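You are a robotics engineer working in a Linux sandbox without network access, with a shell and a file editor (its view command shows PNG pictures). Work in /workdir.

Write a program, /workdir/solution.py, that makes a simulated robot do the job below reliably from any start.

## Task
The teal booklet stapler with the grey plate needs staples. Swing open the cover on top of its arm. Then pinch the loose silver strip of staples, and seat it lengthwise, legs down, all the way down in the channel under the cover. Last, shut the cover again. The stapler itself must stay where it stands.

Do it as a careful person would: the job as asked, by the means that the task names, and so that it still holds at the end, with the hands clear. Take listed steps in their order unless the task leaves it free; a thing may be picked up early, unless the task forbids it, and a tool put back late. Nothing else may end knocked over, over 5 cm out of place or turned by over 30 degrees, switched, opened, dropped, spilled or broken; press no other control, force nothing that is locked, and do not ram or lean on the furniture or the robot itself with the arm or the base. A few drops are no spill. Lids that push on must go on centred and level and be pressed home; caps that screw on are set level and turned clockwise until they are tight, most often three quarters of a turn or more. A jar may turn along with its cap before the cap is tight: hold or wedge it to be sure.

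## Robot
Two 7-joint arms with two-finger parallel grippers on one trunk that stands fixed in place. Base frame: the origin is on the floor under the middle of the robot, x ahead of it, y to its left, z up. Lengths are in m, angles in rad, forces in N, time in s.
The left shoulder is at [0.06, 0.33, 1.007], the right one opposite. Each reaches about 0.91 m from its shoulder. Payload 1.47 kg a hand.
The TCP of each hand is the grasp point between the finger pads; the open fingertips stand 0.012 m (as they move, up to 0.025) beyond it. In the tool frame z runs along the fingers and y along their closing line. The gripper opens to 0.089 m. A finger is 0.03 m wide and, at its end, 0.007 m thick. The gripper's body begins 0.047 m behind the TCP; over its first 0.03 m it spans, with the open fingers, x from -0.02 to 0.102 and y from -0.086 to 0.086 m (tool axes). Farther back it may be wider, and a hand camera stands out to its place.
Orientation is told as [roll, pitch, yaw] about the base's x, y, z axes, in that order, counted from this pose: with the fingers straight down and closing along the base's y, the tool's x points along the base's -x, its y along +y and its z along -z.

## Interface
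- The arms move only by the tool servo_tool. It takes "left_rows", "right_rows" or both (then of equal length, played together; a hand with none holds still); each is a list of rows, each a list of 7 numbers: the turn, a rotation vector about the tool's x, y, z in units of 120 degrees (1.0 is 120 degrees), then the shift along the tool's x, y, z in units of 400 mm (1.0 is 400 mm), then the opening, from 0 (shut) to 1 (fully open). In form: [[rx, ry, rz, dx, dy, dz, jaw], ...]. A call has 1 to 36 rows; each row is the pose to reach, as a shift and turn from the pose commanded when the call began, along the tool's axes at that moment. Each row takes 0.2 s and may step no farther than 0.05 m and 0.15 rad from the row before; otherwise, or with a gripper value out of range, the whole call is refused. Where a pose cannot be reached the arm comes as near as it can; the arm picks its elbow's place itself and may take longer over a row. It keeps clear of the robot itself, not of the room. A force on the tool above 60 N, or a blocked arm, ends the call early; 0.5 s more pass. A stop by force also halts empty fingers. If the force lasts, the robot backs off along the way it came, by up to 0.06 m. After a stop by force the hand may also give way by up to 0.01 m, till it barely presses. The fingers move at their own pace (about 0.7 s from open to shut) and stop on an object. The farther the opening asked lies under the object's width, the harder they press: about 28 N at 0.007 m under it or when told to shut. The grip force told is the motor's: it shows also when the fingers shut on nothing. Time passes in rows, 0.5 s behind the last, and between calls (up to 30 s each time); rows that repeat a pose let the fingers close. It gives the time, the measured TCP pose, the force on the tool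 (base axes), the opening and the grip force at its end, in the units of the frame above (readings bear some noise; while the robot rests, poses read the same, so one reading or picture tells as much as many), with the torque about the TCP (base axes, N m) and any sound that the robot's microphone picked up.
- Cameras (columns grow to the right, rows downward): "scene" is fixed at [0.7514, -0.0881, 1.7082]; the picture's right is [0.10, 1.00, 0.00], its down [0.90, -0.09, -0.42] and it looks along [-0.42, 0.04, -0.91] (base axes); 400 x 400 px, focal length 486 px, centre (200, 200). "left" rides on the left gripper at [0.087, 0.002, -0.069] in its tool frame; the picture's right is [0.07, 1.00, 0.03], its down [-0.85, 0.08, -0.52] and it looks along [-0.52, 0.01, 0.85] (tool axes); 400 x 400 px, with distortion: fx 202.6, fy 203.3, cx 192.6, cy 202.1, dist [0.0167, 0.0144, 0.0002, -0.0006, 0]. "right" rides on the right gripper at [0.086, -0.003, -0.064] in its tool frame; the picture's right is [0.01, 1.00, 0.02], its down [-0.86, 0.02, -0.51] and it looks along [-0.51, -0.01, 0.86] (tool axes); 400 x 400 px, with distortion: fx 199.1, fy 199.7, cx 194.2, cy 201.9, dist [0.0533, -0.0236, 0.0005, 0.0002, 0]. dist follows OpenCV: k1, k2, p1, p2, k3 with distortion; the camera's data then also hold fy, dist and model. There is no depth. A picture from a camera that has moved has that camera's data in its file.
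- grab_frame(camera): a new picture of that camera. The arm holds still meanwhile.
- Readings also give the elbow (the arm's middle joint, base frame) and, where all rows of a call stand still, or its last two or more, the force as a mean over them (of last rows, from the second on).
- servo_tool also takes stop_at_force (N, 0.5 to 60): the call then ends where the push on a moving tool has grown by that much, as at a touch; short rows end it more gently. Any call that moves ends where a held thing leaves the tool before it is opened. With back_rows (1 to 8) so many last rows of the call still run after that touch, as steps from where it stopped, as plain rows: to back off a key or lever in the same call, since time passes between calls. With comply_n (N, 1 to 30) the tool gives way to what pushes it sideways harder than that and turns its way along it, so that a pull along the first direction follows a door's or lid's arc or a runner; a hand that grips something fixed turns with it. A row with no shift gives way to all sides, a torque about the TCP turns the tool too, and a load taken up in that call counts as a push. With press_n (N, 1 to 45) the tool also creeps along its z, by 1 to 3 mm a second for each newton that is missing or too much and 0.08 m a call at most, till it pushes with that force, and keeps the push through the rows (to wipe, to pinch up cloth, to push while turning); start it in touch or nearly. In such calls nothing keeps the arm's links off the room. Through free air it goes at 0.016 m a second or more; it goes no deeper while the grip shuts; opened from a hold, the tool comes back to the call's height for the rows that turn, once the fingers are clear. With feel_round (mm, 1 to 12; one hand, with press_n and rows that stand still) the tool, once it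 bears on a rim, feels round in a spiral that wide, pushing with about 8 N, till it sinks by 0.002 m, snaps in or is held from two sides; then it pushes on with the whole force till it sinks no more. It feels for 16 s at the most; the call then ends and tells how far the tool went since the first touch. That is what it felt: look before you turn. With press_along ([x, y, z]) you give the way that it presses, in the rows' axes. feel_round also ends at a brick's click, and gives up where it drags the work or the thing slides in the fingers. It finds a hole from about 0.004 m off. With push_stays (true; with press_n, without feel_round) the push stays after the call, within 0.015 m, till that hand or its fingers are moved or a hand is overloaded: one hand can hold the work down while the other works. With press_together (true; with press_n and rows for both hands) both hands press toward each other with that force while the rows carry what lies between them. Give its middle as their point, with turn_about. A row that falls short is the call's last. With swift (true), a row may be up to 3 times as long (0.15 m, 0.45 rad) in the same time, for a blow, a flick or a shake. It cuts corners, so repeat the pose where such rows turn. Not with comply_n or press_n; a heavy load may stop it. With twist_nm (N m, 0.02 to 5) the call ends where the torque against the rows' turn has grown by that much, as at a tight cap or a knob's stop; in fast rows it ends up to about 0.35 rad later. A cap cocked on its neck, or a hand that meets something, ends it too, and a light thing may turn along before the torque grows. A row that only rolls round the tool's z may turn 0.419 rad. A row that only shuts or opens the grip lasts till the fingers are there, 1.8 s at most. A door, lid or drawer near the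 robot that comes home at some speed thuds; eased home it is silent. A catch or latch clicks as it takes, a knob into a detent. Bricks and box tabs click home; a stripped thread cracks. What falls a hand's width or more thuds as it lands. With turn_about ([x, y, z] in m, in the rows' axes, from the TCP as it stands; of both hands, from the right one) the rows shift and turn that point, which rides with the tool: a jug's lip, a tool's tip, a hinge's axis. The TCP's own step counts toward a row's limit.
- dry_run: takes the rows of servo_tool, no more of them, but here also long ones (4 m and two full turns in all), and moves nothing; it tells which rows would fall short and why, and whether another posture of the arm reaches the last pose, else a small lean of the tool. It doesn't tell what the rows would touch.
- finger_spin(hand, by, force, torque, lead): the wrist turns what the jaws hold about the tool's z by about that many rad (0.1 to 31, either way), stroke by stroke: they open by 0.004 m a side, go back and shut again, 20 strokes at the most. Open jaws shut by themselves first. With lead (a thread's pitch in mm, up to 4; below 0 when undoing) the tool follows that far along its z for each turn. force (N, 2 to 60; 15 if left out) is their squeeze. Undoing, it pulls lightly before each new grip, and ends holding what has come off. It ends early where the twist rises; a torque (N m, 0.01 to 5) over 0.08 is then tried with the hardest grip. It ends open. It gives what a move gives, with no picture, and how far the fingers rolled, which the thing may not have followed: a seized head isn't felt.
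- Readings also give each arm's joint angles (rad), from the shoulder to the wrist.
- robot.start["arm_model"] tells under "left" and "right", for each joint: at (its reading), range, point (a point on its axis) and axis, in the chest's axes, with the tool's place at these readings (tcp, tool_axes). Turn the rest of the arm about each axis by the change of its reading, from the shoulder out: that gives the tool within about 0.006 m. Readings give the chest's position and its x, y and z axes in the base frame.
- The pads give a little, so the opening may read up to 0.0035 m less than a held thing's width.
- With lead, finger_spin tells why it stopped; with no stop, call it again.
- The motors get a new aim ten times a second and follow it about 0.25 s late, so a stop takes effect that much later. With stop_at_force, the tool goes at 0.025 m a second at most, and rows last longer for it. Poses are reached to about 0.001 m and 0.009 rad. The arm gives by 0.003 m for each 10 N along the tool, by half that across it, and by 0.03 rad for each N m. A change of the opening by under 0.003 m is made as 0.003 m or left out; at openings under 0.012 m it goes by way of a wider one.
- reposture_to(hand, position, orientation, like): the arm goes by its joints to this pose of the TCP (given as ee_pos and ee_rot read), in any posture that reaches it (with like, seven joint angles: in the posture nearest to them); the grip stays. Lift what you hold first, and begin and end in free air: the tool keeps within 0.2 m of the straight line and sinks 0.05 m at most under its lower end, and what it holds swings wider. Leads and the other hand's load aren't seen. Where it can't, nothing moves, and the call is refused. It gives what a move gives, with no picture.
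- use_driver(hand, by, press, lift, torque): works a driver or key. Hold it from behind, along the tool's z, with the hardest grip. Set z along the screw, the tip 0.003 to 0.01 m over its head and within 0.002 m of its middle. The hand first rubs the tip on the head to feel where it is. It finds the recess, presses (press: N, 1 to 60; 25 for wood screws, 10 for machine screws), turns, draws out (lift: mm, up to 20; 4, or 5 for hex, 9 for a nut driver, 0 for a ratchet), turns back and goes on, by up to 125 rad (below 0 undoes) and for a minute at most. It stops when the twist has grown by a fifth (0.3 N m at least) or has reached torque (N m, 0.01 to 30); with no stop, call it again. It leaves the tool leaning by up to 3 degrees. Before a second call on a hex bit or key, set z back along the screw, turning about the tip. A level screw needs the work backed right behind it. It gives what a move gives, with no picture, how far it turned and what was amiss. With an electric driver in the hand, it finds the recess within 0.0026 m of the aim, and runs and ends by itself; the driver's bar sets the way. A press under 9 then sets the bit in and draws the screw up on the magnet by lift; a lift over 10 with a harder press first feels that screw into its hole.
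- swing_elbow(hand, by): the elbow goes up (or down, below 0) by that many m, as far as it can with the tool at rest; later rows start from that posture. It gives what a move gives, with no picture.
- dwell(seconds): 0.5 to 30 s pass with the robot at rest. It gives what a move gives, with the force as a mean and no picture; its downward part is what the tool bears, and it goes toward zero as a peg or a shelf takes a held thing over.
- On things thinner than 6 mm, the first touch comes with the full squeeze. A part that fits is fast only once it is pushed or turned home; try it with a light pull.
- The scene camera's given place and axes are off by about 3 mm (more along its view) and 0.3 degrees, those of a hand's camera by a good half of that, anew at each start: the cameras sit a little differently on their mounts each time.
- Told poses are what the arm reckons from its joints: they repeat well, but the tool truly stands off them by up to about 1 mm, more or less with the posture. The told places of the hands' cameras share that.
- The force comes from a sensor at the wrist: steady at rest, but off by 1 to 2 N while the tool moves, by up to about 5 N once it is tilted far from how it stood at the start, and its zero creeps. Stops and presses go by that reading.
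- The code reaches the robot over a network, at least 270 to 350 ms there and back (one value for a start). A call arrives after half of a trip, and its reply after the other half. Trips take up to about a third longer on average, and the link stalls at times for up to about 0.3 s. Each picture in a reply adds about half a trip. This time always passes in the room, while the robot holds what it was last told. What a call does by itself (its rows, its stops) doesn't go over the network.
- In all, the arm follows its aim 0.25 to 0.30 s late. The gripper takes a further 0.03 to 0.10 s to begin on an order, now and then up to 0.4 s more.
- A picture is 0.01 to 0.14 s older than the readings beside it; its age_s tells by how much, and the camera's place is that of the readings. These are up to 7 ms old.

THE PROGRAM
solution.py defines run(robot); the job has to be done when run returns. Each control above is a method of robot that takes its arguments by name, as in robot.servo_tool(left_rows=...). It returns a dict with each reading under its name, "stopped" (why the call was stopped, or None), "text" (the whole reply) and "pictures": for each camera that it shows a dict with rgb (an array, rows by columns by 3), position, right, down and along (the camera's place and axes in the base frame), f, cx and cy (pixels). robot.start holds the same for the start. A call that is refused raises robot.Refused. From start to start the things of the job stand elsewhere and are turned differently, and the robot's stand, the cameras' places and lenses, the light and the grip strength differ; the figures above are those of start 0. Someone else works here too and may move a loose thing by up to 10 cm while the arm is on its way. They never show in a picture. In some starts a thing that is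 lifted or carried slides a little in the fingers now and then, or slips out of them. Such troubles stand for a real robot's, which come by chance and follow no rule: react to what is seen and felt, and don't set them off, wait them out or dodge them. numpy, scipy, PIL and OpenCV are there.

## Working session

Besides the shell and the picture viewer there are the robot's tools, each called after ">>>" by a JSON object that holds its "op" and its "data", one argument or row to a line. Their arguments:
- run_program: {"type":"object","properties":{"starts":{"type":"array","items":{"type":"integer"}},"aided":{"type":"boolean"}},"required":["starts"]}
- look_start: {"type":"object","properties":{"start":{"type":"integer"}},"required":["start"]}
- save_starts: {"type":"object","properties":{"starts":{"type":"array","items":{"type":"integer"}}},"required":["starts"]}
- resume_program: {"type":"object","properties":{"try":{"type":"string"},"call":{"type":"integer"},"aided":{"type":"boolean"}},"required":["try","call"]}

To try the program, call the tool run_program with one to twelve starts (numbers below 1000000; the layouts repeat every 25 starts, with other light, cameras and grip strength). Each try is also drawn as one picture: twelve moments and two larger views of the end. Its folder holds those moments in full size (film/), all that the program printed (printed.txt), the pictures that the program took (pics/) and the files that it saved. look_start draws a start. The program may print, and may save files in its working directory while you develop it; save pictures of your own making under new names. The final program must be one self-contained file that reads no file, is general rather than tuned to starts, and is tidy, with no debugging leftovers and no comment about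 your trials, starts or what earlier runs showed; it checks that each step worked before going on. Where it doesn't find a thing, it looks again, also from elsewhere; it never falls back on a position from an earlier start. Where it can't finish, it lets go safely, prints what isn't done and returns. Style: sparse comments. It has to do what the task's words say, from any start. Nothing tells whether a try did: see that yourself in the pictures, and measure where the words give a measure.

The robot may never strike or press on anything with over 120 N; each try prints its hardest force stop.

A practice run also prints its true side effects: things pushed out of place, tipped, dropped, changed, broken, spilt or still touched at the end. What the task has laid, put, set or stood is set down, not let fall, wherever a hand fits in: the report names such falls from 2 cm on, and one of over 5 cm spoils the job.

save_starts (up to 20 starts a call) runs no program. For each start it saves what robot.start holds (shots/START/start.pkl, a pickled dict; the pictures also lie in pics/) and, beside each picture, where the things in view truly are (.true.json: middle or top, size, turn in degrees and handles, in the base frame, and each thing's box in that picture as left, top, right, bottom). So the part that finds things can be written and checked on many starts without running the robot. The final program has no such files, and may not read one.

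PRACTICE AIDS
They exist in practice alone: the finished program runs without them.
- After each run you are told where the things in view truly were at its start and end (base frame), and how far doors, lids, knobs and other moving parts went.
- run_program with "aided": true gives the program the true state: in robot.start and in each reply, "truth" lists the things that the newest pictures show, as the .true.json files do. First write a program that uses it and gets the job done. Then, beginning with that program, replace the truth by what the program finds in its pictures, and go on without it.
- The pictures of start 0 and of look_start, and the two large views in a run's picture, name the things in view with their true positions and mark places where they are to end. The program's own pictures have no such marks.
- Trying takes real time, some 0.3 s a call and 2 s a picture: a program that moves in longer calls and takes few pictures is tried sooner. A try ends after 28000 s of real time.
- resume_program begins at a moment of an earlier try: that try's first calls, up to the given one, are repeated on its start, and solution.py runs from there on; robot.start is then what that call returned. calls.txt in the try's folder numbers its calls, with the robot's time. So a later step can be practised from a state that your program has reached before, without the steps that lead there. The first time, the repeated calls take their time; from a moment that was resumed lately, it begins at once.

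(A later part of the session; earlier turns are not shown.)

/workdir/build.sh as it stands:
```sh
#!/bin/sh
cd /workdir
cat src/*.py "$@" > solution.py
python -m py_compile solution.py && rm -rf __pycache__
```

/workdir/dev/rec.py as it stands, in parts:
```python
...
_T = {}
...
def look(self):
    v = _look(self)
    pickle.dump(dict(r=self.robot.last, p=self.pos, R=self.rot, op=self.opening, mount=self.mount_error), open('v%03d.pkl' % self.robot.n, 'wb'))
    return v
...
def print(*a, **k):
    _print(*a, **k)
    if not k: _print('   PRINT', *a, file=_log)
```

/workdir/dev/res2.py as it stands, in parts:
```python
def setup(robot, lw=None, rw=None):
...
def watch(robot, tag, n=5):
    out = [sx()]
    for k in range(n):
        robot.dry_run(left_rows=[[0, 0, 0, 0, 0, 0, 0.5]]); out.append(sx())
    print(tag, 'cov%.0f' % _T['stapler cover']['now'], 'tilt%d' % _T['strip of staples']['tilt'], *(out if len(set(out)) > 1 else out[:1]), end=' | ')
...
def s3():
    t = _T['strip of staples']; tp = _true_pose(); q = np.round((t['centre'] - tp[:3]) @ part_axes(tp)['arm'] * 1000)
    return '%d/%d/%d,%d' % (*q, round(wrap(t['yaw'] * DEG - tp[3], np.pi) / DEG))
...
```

>>> {"op": "run_program", "data": {
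  "starts": [636,637,638,639,640,641,642,643,644,645,646,647]
}}

```text
start 636: the program ran to its end; ended at 228 s after 130 calls; force stops 0; side effects: none; picture: runs/146_start636/film.png
truly, at the start (base frame, m): stapler cover middle [0.58, -0.014, 0.864], turned to -0.0 degrees (shut 0.0, open 100.0); strip of staples middle [0.526, 0.299, 0.803], turned -11.0 degrees; stapler magazine top [0.589, -0.011, 0.848], turned 110.0 degrees; stapler arm middle [0.589, -0.011, 0.847], turned to -0.0 degrees (shut 0.0, open 11.0)
truly, at the end (base frame, m): stapler cover middle [0.58, -0.013, 0.864], turned to -0.0 degrees (shut 0.0, open 100.0); strip of staples middle [78.031, 26.486, -99.997], turned -161.0 degrees; stapler magazine top [0.589, -0.01, 0.848], turned 109.0 degrees; book middle [0.575, 0.491, 0.922], turned -62.0 degrees
truly, parts that move: stapler cover turns from 0 (shut) to 100 (open) degrees: -0 at the start, -0 to 97.3 on the way, -0 at the end; stapler arm turns from 0 (shut) to 11 (open) degrees: -0 at the start, -0 to -0 on the way, -0 at the end; postal scale tare button slides from 0 (shut) to 2 (open) mm: -0 at the start, -0 to -0 on the way, -0 at the end; tag punch lever turns from 0 (shut) to 22 (open) degrees: -0 at the start, -0 to -0 on the way, -0 at the end; embosser lever turns from 0 (shut) to 20 (open) degrees: -0 at the start, -0 to -0 on the way, -0 at the end
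The stapler is loaded and shut.

start 637: the program ran to its end; ended at 239 s after 145 calls; force stops 0; side effects: none; picture: runs/146_start637/film.png
truly, at the start (base frame, m): stapler cover middle [0.519, -0.014, 0.88], turned to 11.3 degrees (shut 0.0, open 100.0); strip of staples middle [0.728, -0.127, 0.804], turned -99.0 degrees; stapler magazine top [0.533, -0.019, 0.848], turned 69.0 degrees; stapler arm middle [0.533, -0.019, 0.848], turned to -0.0 degrees (shut 0.0, open 11.0); booklet stapler middle [0.562, -0.03, 0.832], turned 69.0 degrees
truly, at the end (base frame, m): stapler cover middle [0.524, -0.016, 0.865], turned to -0.0 degrees (shut 0.0, open 100.0); strip of staples middle [81.322, 13.264, -99.996], turned -21.0 degrees; stapler magazine top [0.533, -0.019, 0.848], turned 69.0 degrees
truly, parts that move: stapler cover turns from 0 (shut) to 100 (open) degrees: 11.3 at the start, -0 to 97.3 on the way, -0 at the end; stapler arm turns from 0 (shut) to 11 (open) degrees: -0 at the start, -0 to -0 on the way, -0 at the end; embosser lever turns from 0 (shut) to 20 (open) degrees: -0 at the start, -0 to -0 on the way, -0 at the end; tag punch lever turns from 0 (shut) to 22 (open) degrees: -0 at the start, -0 to -0 on the way, -0 at the end; postal scale tare button slides from 0 (shut) to 2 (open) mm: -0 at the start, -0 to -0 on the way, -0 at the end
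The stapler is loaded and shut.

start 638: the program ran to its end; ended at 210 s after 124 calls; force stops 0; side effects: none; picture: runs/146_start638/film.png
truly, at the start (base frame, m): stapler cover middle [0.528, 0.032, 0.884], turned to 15.4 degrees (shut 0.0, open 100.0); strip of staples middle [0.607, 0.326, 0.803], turned -89.0 degrees; stapler magazine top [0.545, 0.033, 0.847], turned 92.0 degrees; bottle of craft paint middle [0.483, 0.249, 0.848], turned 151.0 degrees; stapler arm middle [0.545, 0.033, 0.847], turned to -0.0 degrees (shut 0.0, open 11.0)
truly, at the end (base frame, m): stapler cover middle [0.535, 0.033, 0.864], turned to -0.0 degrees (shut 0.0, open 100.0); strip of staples middle [0.49, 0.03, 0.839], turned 177.0 degrees; stapler magazine top [0.545, 0.033, 0.847], turned 92.0 degrees; book middle [0.477, 0.514, 0.901], turned 100.0 degrees; bottle of craft paint middle [0.483, 0.249, 0.848], turned 151.0 degrees
truly, parts that move: stapler cover turns from 0 (shut) to 100 (open) degrees: 15.4 at the start, -0 to 96.6 on the way, -0 at the end; stapler arm turns from 0 (shut) to 11 (open) degrees: -0 at the start, -0 to -0 on the way, -0 at the end; embosser lever turns from 0 (shut) to 20 (open) degrees: -0 at the start, -0 to -0 on the way, -0 at the end; postal scale tare button slides from 0 (shut) to 2 (open) mm: -0 at the start, -0 to -0 on the way, -0 at the end; tag punch lever turns from 0 (shut) to 22 (open) degrees: -0 at the start, -0 to -0 on the way, -0 at the end
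The stapler is loaded and shut.

start 639: the program ran to its end; ended at 261 s after 147 calls; force stops 0; side effects: none; picture: runs/146_start639/film.png
truly, at the start (base frame, m): stapler cover middle [0.601, 0.011, 0.873], turned to 7.0 degrees (shut 0.0, open 100.0); strip of staples middle [0.663, 0.183, 0.802], turned 8.0 degrees; stapler magazine top [0.613, 0.012, 0.847], turned 93.0 degrees; bottle of craft paint middle [0.572, -0.195, 0.846], turned 79.0 degrees; book middle [0.543, 0.391, 0.914], turned -86.0 degrees; stapler arm middle [0.613, 0.012, 0.846], turned to -0.0 degrees (shut 0.0, open 11.0)
truly, at the end (base frame, m): stapler cover middle [0.604, 0.012, 0.864], turned to -0.0 degrees (shut 0.0, open 100.0); strip of staples middle [78.737, 24.212, -99.998], turned 3.0 degrees; stapler magazine top [0.614, 0.012, 0.847], turned 93.0 degrees; book middle [0.543, 0.391, 0.914], turned -86.0 degrees
truly, parts that move: stapler cover turns from 0 (shut) to 100 (open) degrees: 7 at the start, -0 to 96 on the way, -0 at the end; stapler arm turns from 0 (shut) to 11 (open) degrees: -0 at the start, -0 to 6 on the way, -0 at the end; tag punch lever turns from 0 (shut) to 22 (open) degrees: -0 at the start, -0 to -0 on the way, -0 at the end; postal scale tare button slides from 0 (shut) to 2 (open) mm: -0 at the start, -0 to -0 on the way, -0 at the end; embosser lever turns from 0 (shut) to 20 (open) degrees: -0 at the start, -0 to -0 on the way, -0 at the end
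The stapler is loaded and shut.

start 640: the program ran to its end; ended at 236 s after 136 calls; force stops 0; side effects: none; picture: runs/146_start640/film.png
truly, at the start (base frame, m): stapler cover middle [0.526, -0.033, 0.867], turned to -0.0 degrees (shut 0.0, open 100.0); strip of staples middle [0.488, 0.298, 0.806], turned 23.0 degrees; stapler magazine top [0.535, -0.033, 0.85], turned 89.0 degrees; stapler arm middle [0.535, -0.033, 0.849], turned to -0.0 degrees (shut 0.0, open 11.0); booklet stapler middle [0.566, -0.033, 0.834], turned 89.0 degrees; can of dog food middle [0.54, 0.196, 0.857], turned 58.0 degrees
truly, at the end (base frame, m): stapler cover middle [0.527, -0.032, 0.867], turned to -0.0 degrees (shut 0.0, open 100.0); strip of staples middle [79.514, 21.435, -99.994], turned 0.0 degrees; stapler magazine top [0.537, -0.032, 0.85], turned 89.0 degrees; can of dog food middle [0.54, 0.196, 0.857], turned 58.0 degrees
truly, parts that move: stapler cover turns from 0 (shut) to 100 (open) degrees: -0 at the start, -0 to 95.9 on the way, -0 at the end; stapler arm turns from 0 (shut) to 11 (open) degrees: -0 at the start, -0 to -0 on the way, -0 at the end; embosser lever turns from 0 (shut) to 20 (open) degrees: -0 at the start, -0 to -0 on the way, -0 at the end; tag punch lever turns from 0 (shut) to 22 (open) degrees: -0 at the start, -0 to -0 on the way, -0 at the end; postal scale tare button slides from 0 (shut) to 2 (open) mm: -0 at the start, -0 to -0 on the way, -0 at the end
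The stapler is loaded and shut.

start 641: the program ran to its end; ended at 240 s after 137 calls; force stops 0; side effects: none; picture: runs/146_start641/film.png
truly, at the start (base frame, m): stapler cover middle [0.523, -0.02, 0.878], turned to 11.4 degrees (shut 0.0, open 100.0); strip of staples middle [0.602, 0.312, 0.802], turned 157.0 degrees; stapler magazine top [0.537, -0.019, 0.846], turned 93.0 degrees; stapler arm middle [0.537, -0.019, 0.846], turned to -0.0 degrees (shut 0.0, open 11.0); booklet stapler middle [0.568, -0.018, 0.83], turned 93.0 degrees
truly, at the end (base frame, m): stapler cover middle [0.527, -0.02, 0.863], turned to -0.0 degrees (shut 0.0, open 100.0); strip of staples middle [79.556, 21.297, -99.998], turned 3.0 degrees; stapler magazine top [0.537, -0.019, 0.846], turned 93.0 degrees; book middle [0.564, 0.543, 0.917], turned -114.0 degrees
truly, parts that move: stapler cover turns from 0 (shut) to 100 (open) degrees: 11.4 at the start, -0 to 97.5 on the way, -0 at the end; stapler arm turns from 0 (shut) to 11 (open) degrees: -0 at the start, -0 to -0 on the way, -0 at the end; embosser lever turns from 0 (shut) to 20 (open) degrees: -0 at the start, -0 to -0 on the way, -0 at the end; postal scale tare button slides from 0 (shut) to 2 (open) mm: -0 at the start, -0 to -0 on the way, -0 at the end; tag punch lever turns from 0 (shut) to 22 (open) degrees: -0 at the start, -0 to -0 on the way, -0 at the end
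The stapler is loaded and shut.

start 642: the program ran to its end; ended at 219 s after 135 calls; force stops 0; side effects: none; picture: runs/146_start642/film.png
truly, at the start (base frame, m): stapler cover middle [0.572, -0.078, 0.856], turned to -0.0 degrees (shut 0.0, open 100.0); strip of staples middle [0.774, -0.047, 0.795], turned 103.0 degrees; stapler magazine top [0.582, -0.079, 0.84], turned 89.0 degrees; cream cleanser flip lid middle [0.556, 0.211, 1.003], turned to -0.0 degrees (shut 0.0, open 150.0); cream cleanser middle [0.556, 0.211, 0.895], turned -93.0 degrees; stapler arm middle [0.582, -0.079, 0.839], turned to -0.0 degrees (shut 0.0, open 11.0); can of dog food middle [0.629, -0.282, 0.846], turned 53.0 degrees
truly, at the end (base frame, m): stapler cover middle [0.572, -0.077, 0.856], turned to -0.0 degrees (shut 0.0, open 100.0); strip of staples middle [78.358, 25.408, -100.005], turned 179.0 degrees; stapler magazine top [0.582, -0.077, 0.84], turned 89.0 degrees; cream cleanser flip lid middle [0.556, 0.211, 1.003], turned to -0.0 degrees (shut 0.0, open 150.0); cream cleanser middle [0.556, 0.211, 0.895], turned -93.0 degrees; can of dog food middle [0.629, -0.282, 0.846], turned 53.0 degrees
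truly, parts that move: stapler cover turns from 0 (shut) to 100 (open) degrees: -0 at the start, -0 to 96.9 on the way, -0 at the end; cream cleanser flip lid turns from 0 (shut) to 150 (open) degrees: -0 at the start, -0 to -0 on the way, -0 at the end; stapler arm turns from 0 (shut) to 11 (open) degrees: -0 at the start, -0 to -0 on the way, -0 at the end; postal scale tare button slides from 0 (shut) to 2 (open) mm: -0 at the start, -0 to -0 on the way, -0 at the end; tag punch lever turns from 0 (shut) to 22 (open) degrees: -0 at the start, -0 to -0 on the way, -0 at the end; embosser lever turns from 0 (shut) to 20 (open) degrees: -0 at the start, -0 to -0 on the way, -0 at the end
The stapler is loaded and shut.

start 643: the program ran to its end; ended at 407 s after 220 calls; force stops 0; side effects: none; picture: runs/146_start643/film.png
truly, at the start (base frame, m): stapler cover middle [0.573, -0.08, 0.887], turned to 12.2 degrees (shut 0.0, open 100.0); strip of staples middle [0.704, 0.177, 0.81], turned 16.0 degrees; stapler magazine top [0.588, -0.082, 0.854], turned 82.0 degrees; bottle of leather dye middle [0.587, 0.108, 0.886], turned 78.0 degrees; stapler arm middle [0.588, -0.082, 0.854], turned to -0.0 degrees (shut 0.0, open 11.0)
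truly, at the end (base frame, m): stapler cover middle [0.578, -0.082, 0.871], turned to -0.0 degrees (shut 0.0, open 100.0); strip of staples middle [80.974, 15.266, -99.99], turned 172.0 degrees; stapler magazine top [0.588, -0.083, 0.854], turned 82.0 degrees
truly, parts that move: stapler cover turns from 0 (shut) to 100 (open) degrees: 12.2 at the start, -0 to 98 on the way, -0 at the end; stapler arm turns from 0 (shut) to 11 (open) degrees: -0 at the start, -0 to 11 on the way, -0 at the end; embosser lever turns from 0 (shut) to 20 (open) degrees: -0 at the start, -0 to -0 on the way, -0 at the end; postal scale tare button slides from 0 (shut) to 2 (open) mm: -0 at the start, -0 to -0 on the way, -0 at the end; tag punch lever turns from 0 (shut) to 22 (open) degrees: -0 at the start, -0 to -0 on the way, -0 at the end
The strip slipped from the fingers.
The stapler is loaded and shut.

start 644: the program ran to its end; ended at 341 s after 185 calls; force stops 0; side effects: none; picture: runs/146_start644/film.png
truly, at the start (base frame, m): stapler cover middle [0.586, -0.134, 0.882], turned to 14.5 degrees (shut 0.0, open 100.0); strip of staples middle [0.535, 0.078, 0.802], turned 105.0 degrees; stapler magazine top [0.602, -0.138, 0.846], turned 74.0 degrees; book middle [0.559, -0.395, 0.912], turned -129.0 degrees; stapler arm middle [0.602, -0.138, 0.846], turned to -0.0 degrees (shut 0.0, open 11.0)
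truly, at the end (base frame, m): stapler cover middle [0.592, -0.135, 0.863], turned to -0.0 degrees (shut 0.0, open 100.0); strip of staples middle [81.768, 10.09, -99.998], turned -16.0 degrees; stapler magazine top [0.602, -0.138, 0.846], turned 74.0 degrees; book middle [0.559, -0.395, 0.912], turned -129.0 degrees
truly, parts that move: stapler cover turns from 0 (shut) to 100 (open) degrees: 14.5 at the start, -0 to 100 on the way, -0 at the end; stapler arm turns from 0 (shut) to 11 (open) degrees: -0 at the start, -0 to -0 on the way, -0 at the end; embosser lever turns from 0 (shut) to 20 (open) degrees: -0 at the start, -0 to -0 on the way, -0 at the end; postal scale tare button slides from 0 (shut) to 2 (open) mm: -0 at the start, -0 to -0 on the way, -0 at the end; tag punch lever turns from 0 (shut) to 22 (open) degrees: -0 at the start, -0 to -0 on the way, -0 at the end; bag sealer time dial turns from -90 (shut) to 90 (open) degrees: -90 at the start, -90 to -90 on the way, -90 at the end
The strip slipped from the fingers.
The strip slipped from the fingers.
The stapler is loaded and shut.

start 645: the program ran to its end; ended at 244 s after 141 calls; force stops 0; side effects: none; picture: runs/146_start645/film.png
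truly, at the start (base frame, m): stapler cover middle [0.573, -0.147, 0.857], turned to -0.0 degrees (shut 0.0, open 100.0); strip of staples middle [0.649, 0.115, 0.796], turned -146.0 degrees; stapler magazine top [0.582, -0.15, 0.84], turned 76.0 degrees; stapler arm middle [0.582, -0.15, 0.839], turned to -0.0 degrees (shut 0.0, open 11.0); bottle of craft paint middle [0.564, -0.42, 0.842], turned 12.0 degrees; booklet stapler middle [0.612, -0.157, 0.824], turned 76.0 degrees
truly, at the end (base frame, m): stapler cover middle [0.573, -0.147, 0.857], turned to -0.0 degrees (shut 0.0, open 100.0); strip of staples middle [0.529, -0.138, 0.832], turned 164.0 degrees; stapler magazine top [0.583, -0.149, 0.84], turned 76.0 degrees; bottle of craft paint middle [0.564, -0.42, 0.842], turned 12.0 degrees
truly, parts that move: stapler cover turns from 0 (shut) to 100 (open) degrees: -0 at the start, -0 to 96.4 on the way, -0 at the end; stapler arm turns from 0 (shut) to 11 (open) degrees: -0 at the start, -0 to 2.5 on the way, -0 at the end; postal scale tare button slides from 0 (shut) to 2 (open) mm: -0 at the start, -0 to -0 on the way, -0 at the end; tag punch lever turns from 0 (shut) to 22 (open) degrees: -0 at the start, -0 to -0 on the way, -0 at the end; embosser lever turns from 0 (shut) to 20 (open) degrees: -0 at the start, -0 to -0 on the way, -0 at the end
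The stapler is loaded and shut.

start 646: the program ran to its end; ended at 247 s after 139 calls; force stops 0; side effects: none; picture: runs/146_start646/film.png
truly, at the start (base frame, m): stapler cover middle [0.537, -0.201, 0.876], turned to 8.4 degrees (shut 0.0, open 100.0); strip of staples middle [0.706, 0.11, 0.804], turned 176.0 degrees; stapler magazine top [0.55, -0.2, 0.849], turned 97.0 degrees; stapler arm middle [0.55, -0.2, 0.848], turned to -0.0 degrees (shut 0.0, open 11.0); bottle of craft paint middle [0.481, -0.416, 0.85], turned -106.0 degrees; booklet stapler middle [0.581, -0.196, 0.832], turned 97.0 degrees
truly, at the end (base frame, m): stapler cover middle [0.538, -0.202, 0.865], turned to -0.0 degrees (shut 0.0, open 100.0); stapler magazine top [0.548, -0.2, 0.849], turned 97.0 degrees; bottle of craft paint middle [0.481, -0.416, 0.85], turned -106.0 degrees; mug middle [0.59, 0.302, 0.849], turned 0.0 degrees; stapler arm middle [0.548, -0.2, 0.848], turned to -0.0 degrees (shut 0.0, open 11.0)
truly, parts that move: stapler cover turns from 0 (shut) to 100 (open) degrees: 8.4 at the start, -0 to 96.5 on the way, -0 at the end; stapler arm turns from 0 (shut) to 11 (open) degrees: -0 at the start, -0 to 8.3 on the way, -0 at the end; embosser lever turns from 0 (shut) to 20 (open) degrees: -0 at the start, -0 to -0 on the way, -0 at the end; postal scale tare button slides from 0 (shut) to 2 (open) mm: -0 at the start, -0 to -0 on the way, -0 at the end; tag punch lever turns from 0 (shut) to 22 (open) degrees: -0 at the start, -0 to -0 on the way, -0 at the end; sharpener shavings drawer slides from 0 (shut) to 70 (open) mm: 0 at the start, 0 to 0 on the way, 0 at the end
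The stapler is loaded and shut.

start 647: the program ran to its end; ended at 233 s after 136 calls; force stops 0; side effects: none; picture: runs/146_start647/film.png
truly, at the start (base frame, m): stapler cover middle [0.529, -0.059, 0.864], turned to -0.0 degrees (shut 0.0, open 100.0); strip of staples middle [0.552, 0.173, 0.803], turned -141.0 degrees; stapler magazine top [0.539, -0.061, 0.848], turned 78.0 degrees; box of crackers middle [0.537, -0.351, 0.91], turned 57.0 degrees; stapler arm middle [0.539, -0.061, 0.847], turned to -0.0 degrees (shut 0.0, open 11.0); book middle [0.637, 0.415, 0.911], turned -8.0 degrees; booklet stapler middle [0.569, -0.068, 0.831], turned 78.0 degrees
truly, at the end (base frame, m): stapler cover middle [0.529, -0.059, 0.864], turned to -0.0 degrees (shut 0.0, open 100.0); strip of staples middle [81.894, 8.935, -99.997], turned 168.0 degrees; stapler magazine top [0.539, -0.061, 0.848], turned 78.0 degrees; box of crackers middle [0.537, -0.351, 0.91], turned 57.0 degrees; book middle [0.637, 0.415, 0.911], turned -8.0 degrees
truly, parts that move: stapler cover turns from 0 (shut) to 100 (open) degrees: -0 at the start, -0 to 96.4 on the way, -0 at the end; stapler arm turns from 0 (shut) to 11 (open) degrees: -0 at the start, -0 to -0 on the way, -0 at the end; tag punch lever turns from 0 (shut) to 22 (open) degrees: -0 at the start, -0 to -0 on the way, -0 at the end; embosser lever turns from 0 (shut) to 20 (open) degrees: -0 at the start, -0 to -0 on the way, -0 at the end; postal scale tare button slides from 0 (shut) to 2 (open) mm: -0 at the start, -0 to -0 on the way, -0 at the end
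The stapler is loaded and shut.
```

```bash
cd /workdir; s=146_start646; n=$(grep grab_frame runs/$s/calls.txt | tail -1 | cut -d' ' -f1); sed -n "${n},$((n+24))p" runs/$s/calls.txt | tr '\n' ';'; echo; s=140_start632; sed -n "110,128p" runs/$s/calls.txt | tr '\n' ';'
cat > dev/y3.py <<'EOF'
def run(robot):
    robot, job = setup(robot); job.high.look()
    print(s3(), 'tilt', _T['strip of staples']['tilt']) if 'strip of staples' in _T else print('strip not in view')
    watch(robot, 'rest', 6)
EOF
./build.sh dev/rec.py dev/res2.py dev/y3.py
```

```text
103 171.5 s grab_frame;104 172.8 s servo_tool;105 173.9 s servo_tool;106 175.0 s servo_tool;107 179.8 s servo_tool;108 181.1 s servo_tool;109 182.1 s servo_tool;110 183.6 s servo_tool;111 185.8 s servo_tool;112 186.1 s dry_run;113 189.2 s servo_tool;114 189.5 s dry_run;115 192.4 s servo_tool;116 194.3 s swing_elbow;117 194.6 s dry_run;118 196.3 s servo_tool;119 198.2 s servo_tool;120 205.9 s servo_tool;121 207.4 s servo_tool;122 207.7 s dry_run;123 209.2 s servo_tool;124 211.4 s servo_tool;125 213.5 s servo_tool;126 215.2 s servo_tool;127 217.0 s servo_tool;
110 186.2 s servo_tool;111 186.6 s dry_run;112 189.8 s servo_tool;113 190.2 s dry_run;114 193.0 s servo_tool;115 194.8 s swing_elbow;116 195.3 s dry_run;117 196.9 s servo_tool;118 198.8 s servo_tool;119 206.3 s servo_tool;120 207.9 s servo_tool;121 208.2 s dry_run;122 209.8 s servo_tool;123 212.3 s servo_tool;124 214.5 s servo_tool;125 217.6 s servo_tool;126 219.8 s servo_tool;127 220.2 s dry_run;128 223.3 s servo_tool;
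```

>>> {"op": "resume_program", "data": {
  "try": "140_start632",
  "call": 110,
  "aided": true
}}

```text
start 632: the program ran to its end; ended at 190 s after 9 calls; force stops 0; side effects: none; picture: runs/147_start632/film.png
truly, at the start (base frame, m): stapler cover middle [0.58, -0.116, 0.854], turned to -0.0 degrees (shut 0.0, open 100.0); strip of staples middle [0.805, -0.081, 0.793], turned 126.0 degrees; stapler magazine top [0.589, -0.115, 0.838], turned 93.0 degrees; can of dog food middle [0.627, 0.166, 0.844], turned -99.0 degrees; stapler arm middle [0.589, -0.115, 0.837], turned to -0.0 degrees (shut 0.0, open 11.0); booklet stapler middle [0.62, -0.114, 0.821], turned 93.0 degrees
truly, at the end (base frame, m): stapler cover middle [0.479, -0.121, 0.913], turned to 95.8 degrees (shut 0.0, open 100.0); strip of staples middle [0.534, -0.117, 0.83], turned -174.0 degrees; stapler magazine top [0.59, -0.115, 0.838], turned 93.0 degrees; stapler arm middle [0.59, -0.115, 0.837], turned to -0.0 degrees (shut 0.0, open 11.0); booklet stapler middle [0.621, -0.113, 0.821], turned 93.0 degrees; can of dog food middle [0.627, 0.166, 0.844], turned -99.0 degrees; tag punch middle [0.861, -0.228, 0.815], turned -61.0 degrees; pencil middle [0.876, -0.016, 0.794], turned 7.0 degrees; tag punch lever middle [0.894, -0.21, 0.851], turned to -0.0 degrees (shut 0.0, open 22.0); pencil middle [0.862, 0.038, 0.794], turned 2.0 degrees; pencil middle [0.849, 0.092, 0.794], turned -10.0 degrees; seal embosser middle [0.836, -0.405, 0.815], turned -76.0 degrees; treat pouch middle [0.801, 0.222, 0.795]
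truly, parts that move: stapler cover turns from 0 (shut) to 100 (open) degrees: -0 at the start, -0 to 95.8 on the way, 95.8 at the end; stapler arm turns from 0 (shut) to 11 (open) degrees: -0 at the start, -0 to -0 on the way, -0 at the end; postal scale tare button slides from 0 (shut) to 2 (open) mm: -0 at the start, -0 to -0 on the way, -0 at the end; embosser lever turns from 0 (shut) to 20 (open) degrees: -0 at the start, -0 to -0 on the way, -0 at the end; tag punch lever turns from 0 (shut) to 22 (open) degrees: -0 at the start, -0 to -0 on the way, -0 at the end; bag sealer time dial turns from -90 (shut) to 90 (open) degrees: -90 at the start, -90 to -90 on the way, -90 at the end
29/0/-14,3 tilt 11
rest cov96 tilt11 29 |
```

View /workdir/runs/146_start646/film.png

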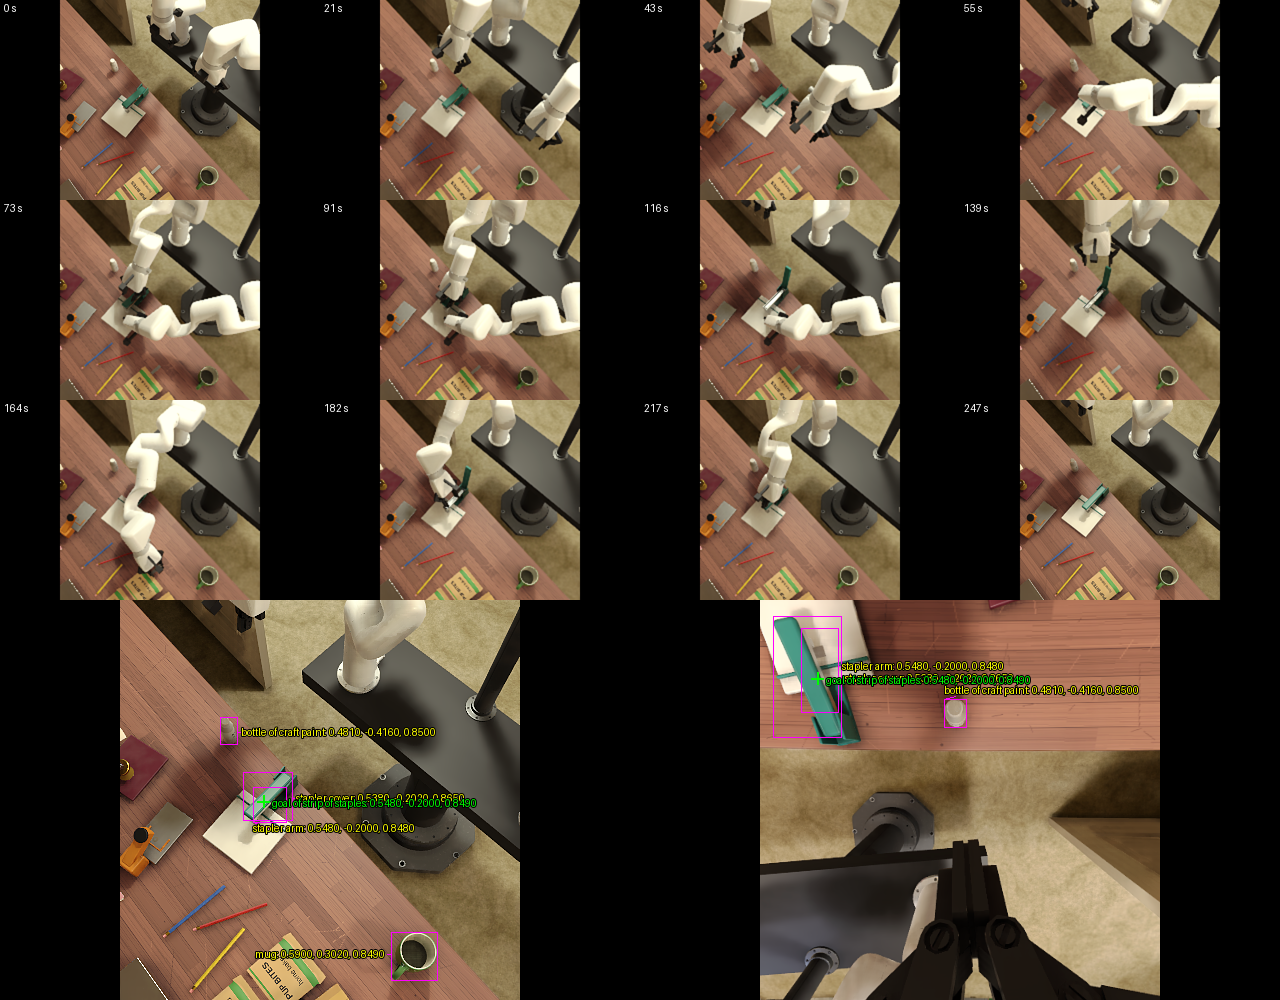

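>>> {"op": "resume_program", "data": {
  "try": "146_start646",
  "call": 111,
  "aided": true
}}

```text
start 646: the program ran to its end; ended at 189 s after 9 calls; force stops 0; side effects: none; picture: runs/148_start646/film.png
truly, at the start (base frame, m): stapler cover middle [0.537, -0.201, 0.876], turned to 8.4 degrees (shut 0.0, open 100.0); strip of staples middle [0.706, 0.11, 0.804], turned 176.0 degrees; stapler magazine top [0.55, -0.2, 0.849], turned 97.0 degrees; stapler arm middle [0.55, -0.2, 0.848], turned to -0.0 degrees (shut 0.0, open 11.0); bottle of craft paint middle [0.481, -0.416, 0.85], turned -106.0 degrees; booklet stapler middle [0.581, -0.196, 0.832], turned 97.0 degrees
truly, at the end (base frame, m): stapler cover middle [0.44, -0.213, 0.923], turned to 96.5 degrees (shut 0.0, open 100.0); strip of staples middle [0.499, -0.208, 0.841], turned -172.0 degrees; stapler magazine top [0.55, -0.2, 0.849], turned 97.0 degrees; stapler arm middle [0.55, -0.2, 0.848], turned to -0.0 degrees (shut 0.0, open 11.0); booklet stapler middle [0.581, -0.196, 0.832], turned 97.0 degrees; pencil middle [0.803, -0.065, 0.805], turned -26.0 degrees; tag punch middle [0.806, -0.338, 0.826], turned -81.0 degrees; tag punch lever middle [0.843, -0.332, 0.862], turned to -0.0 degrees (shut 0.0, open 22.0); pencil middle [0.853, -0.136, 0.805], turned -4.0 degrees; embosser lever middle [0.771, -0.527, 0.897], turned to -0.0 degrees (shut 0.0, open 20.0); seal embosser middle [0.746, -0.532, 0.826], turned -80.0 degrees; pencil middle [0.89, -0.013, 0.805], turned 5.0 degrees; mug middle [0.59, 0.302, 0.849], turned 0.0 degrees; treat pouch middle [0.807, 0.12, 0.806]
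truly, parts that move: stapler cover turns from 0 (shut) to 100 (open) degrees: 8.4 at the start, 8.1 to 96.5 on the way, 96.5 at the end; stapler arm turns from 0 (shut) to 11 (open) degrees: -0 at the start, -0 to -0 on the way, -0 at the end; embosser lever turns from 0 (shut) to 20 (open) degrees: -0 at the start, -0 to -0 on the way, -0 at the end; tag punch lever turns from 0 (shut) to 22 (open) degrees: -0 at the start, -0 to -0 on the way, -0 at the end; sharpener shavings drawer slides from 0 (shut) to 70 (open) mm: 0 at the start, 0 to 0 on the way, 0 at the end
33/-2/-15,1 tilt 11
rest cov96 tilt11 33 |
```

```bash
cd /workdir; ./build.sh; cmp solution.py runs/146_start646/solution.py && echo "solution.py = the version of the last 24 tries"; grep -n -E "truth|pickle|open\(|dev only" solution.py; grep -c "slipped" runs/140_*/printed.txt runs/146_*/printed.txt | grep -v ":0"; grep -l "Could not" runs/140_*/printed.txt runs/146_*/printed.txt; wc -l solution.py
```

```text
solution.py = the version of the last 24 tries
runs/140_start634/printed.txt:1
runs/146_start643/printed.txt:1
runs/146_start644/printed.txt:2
1470 solution.py
```

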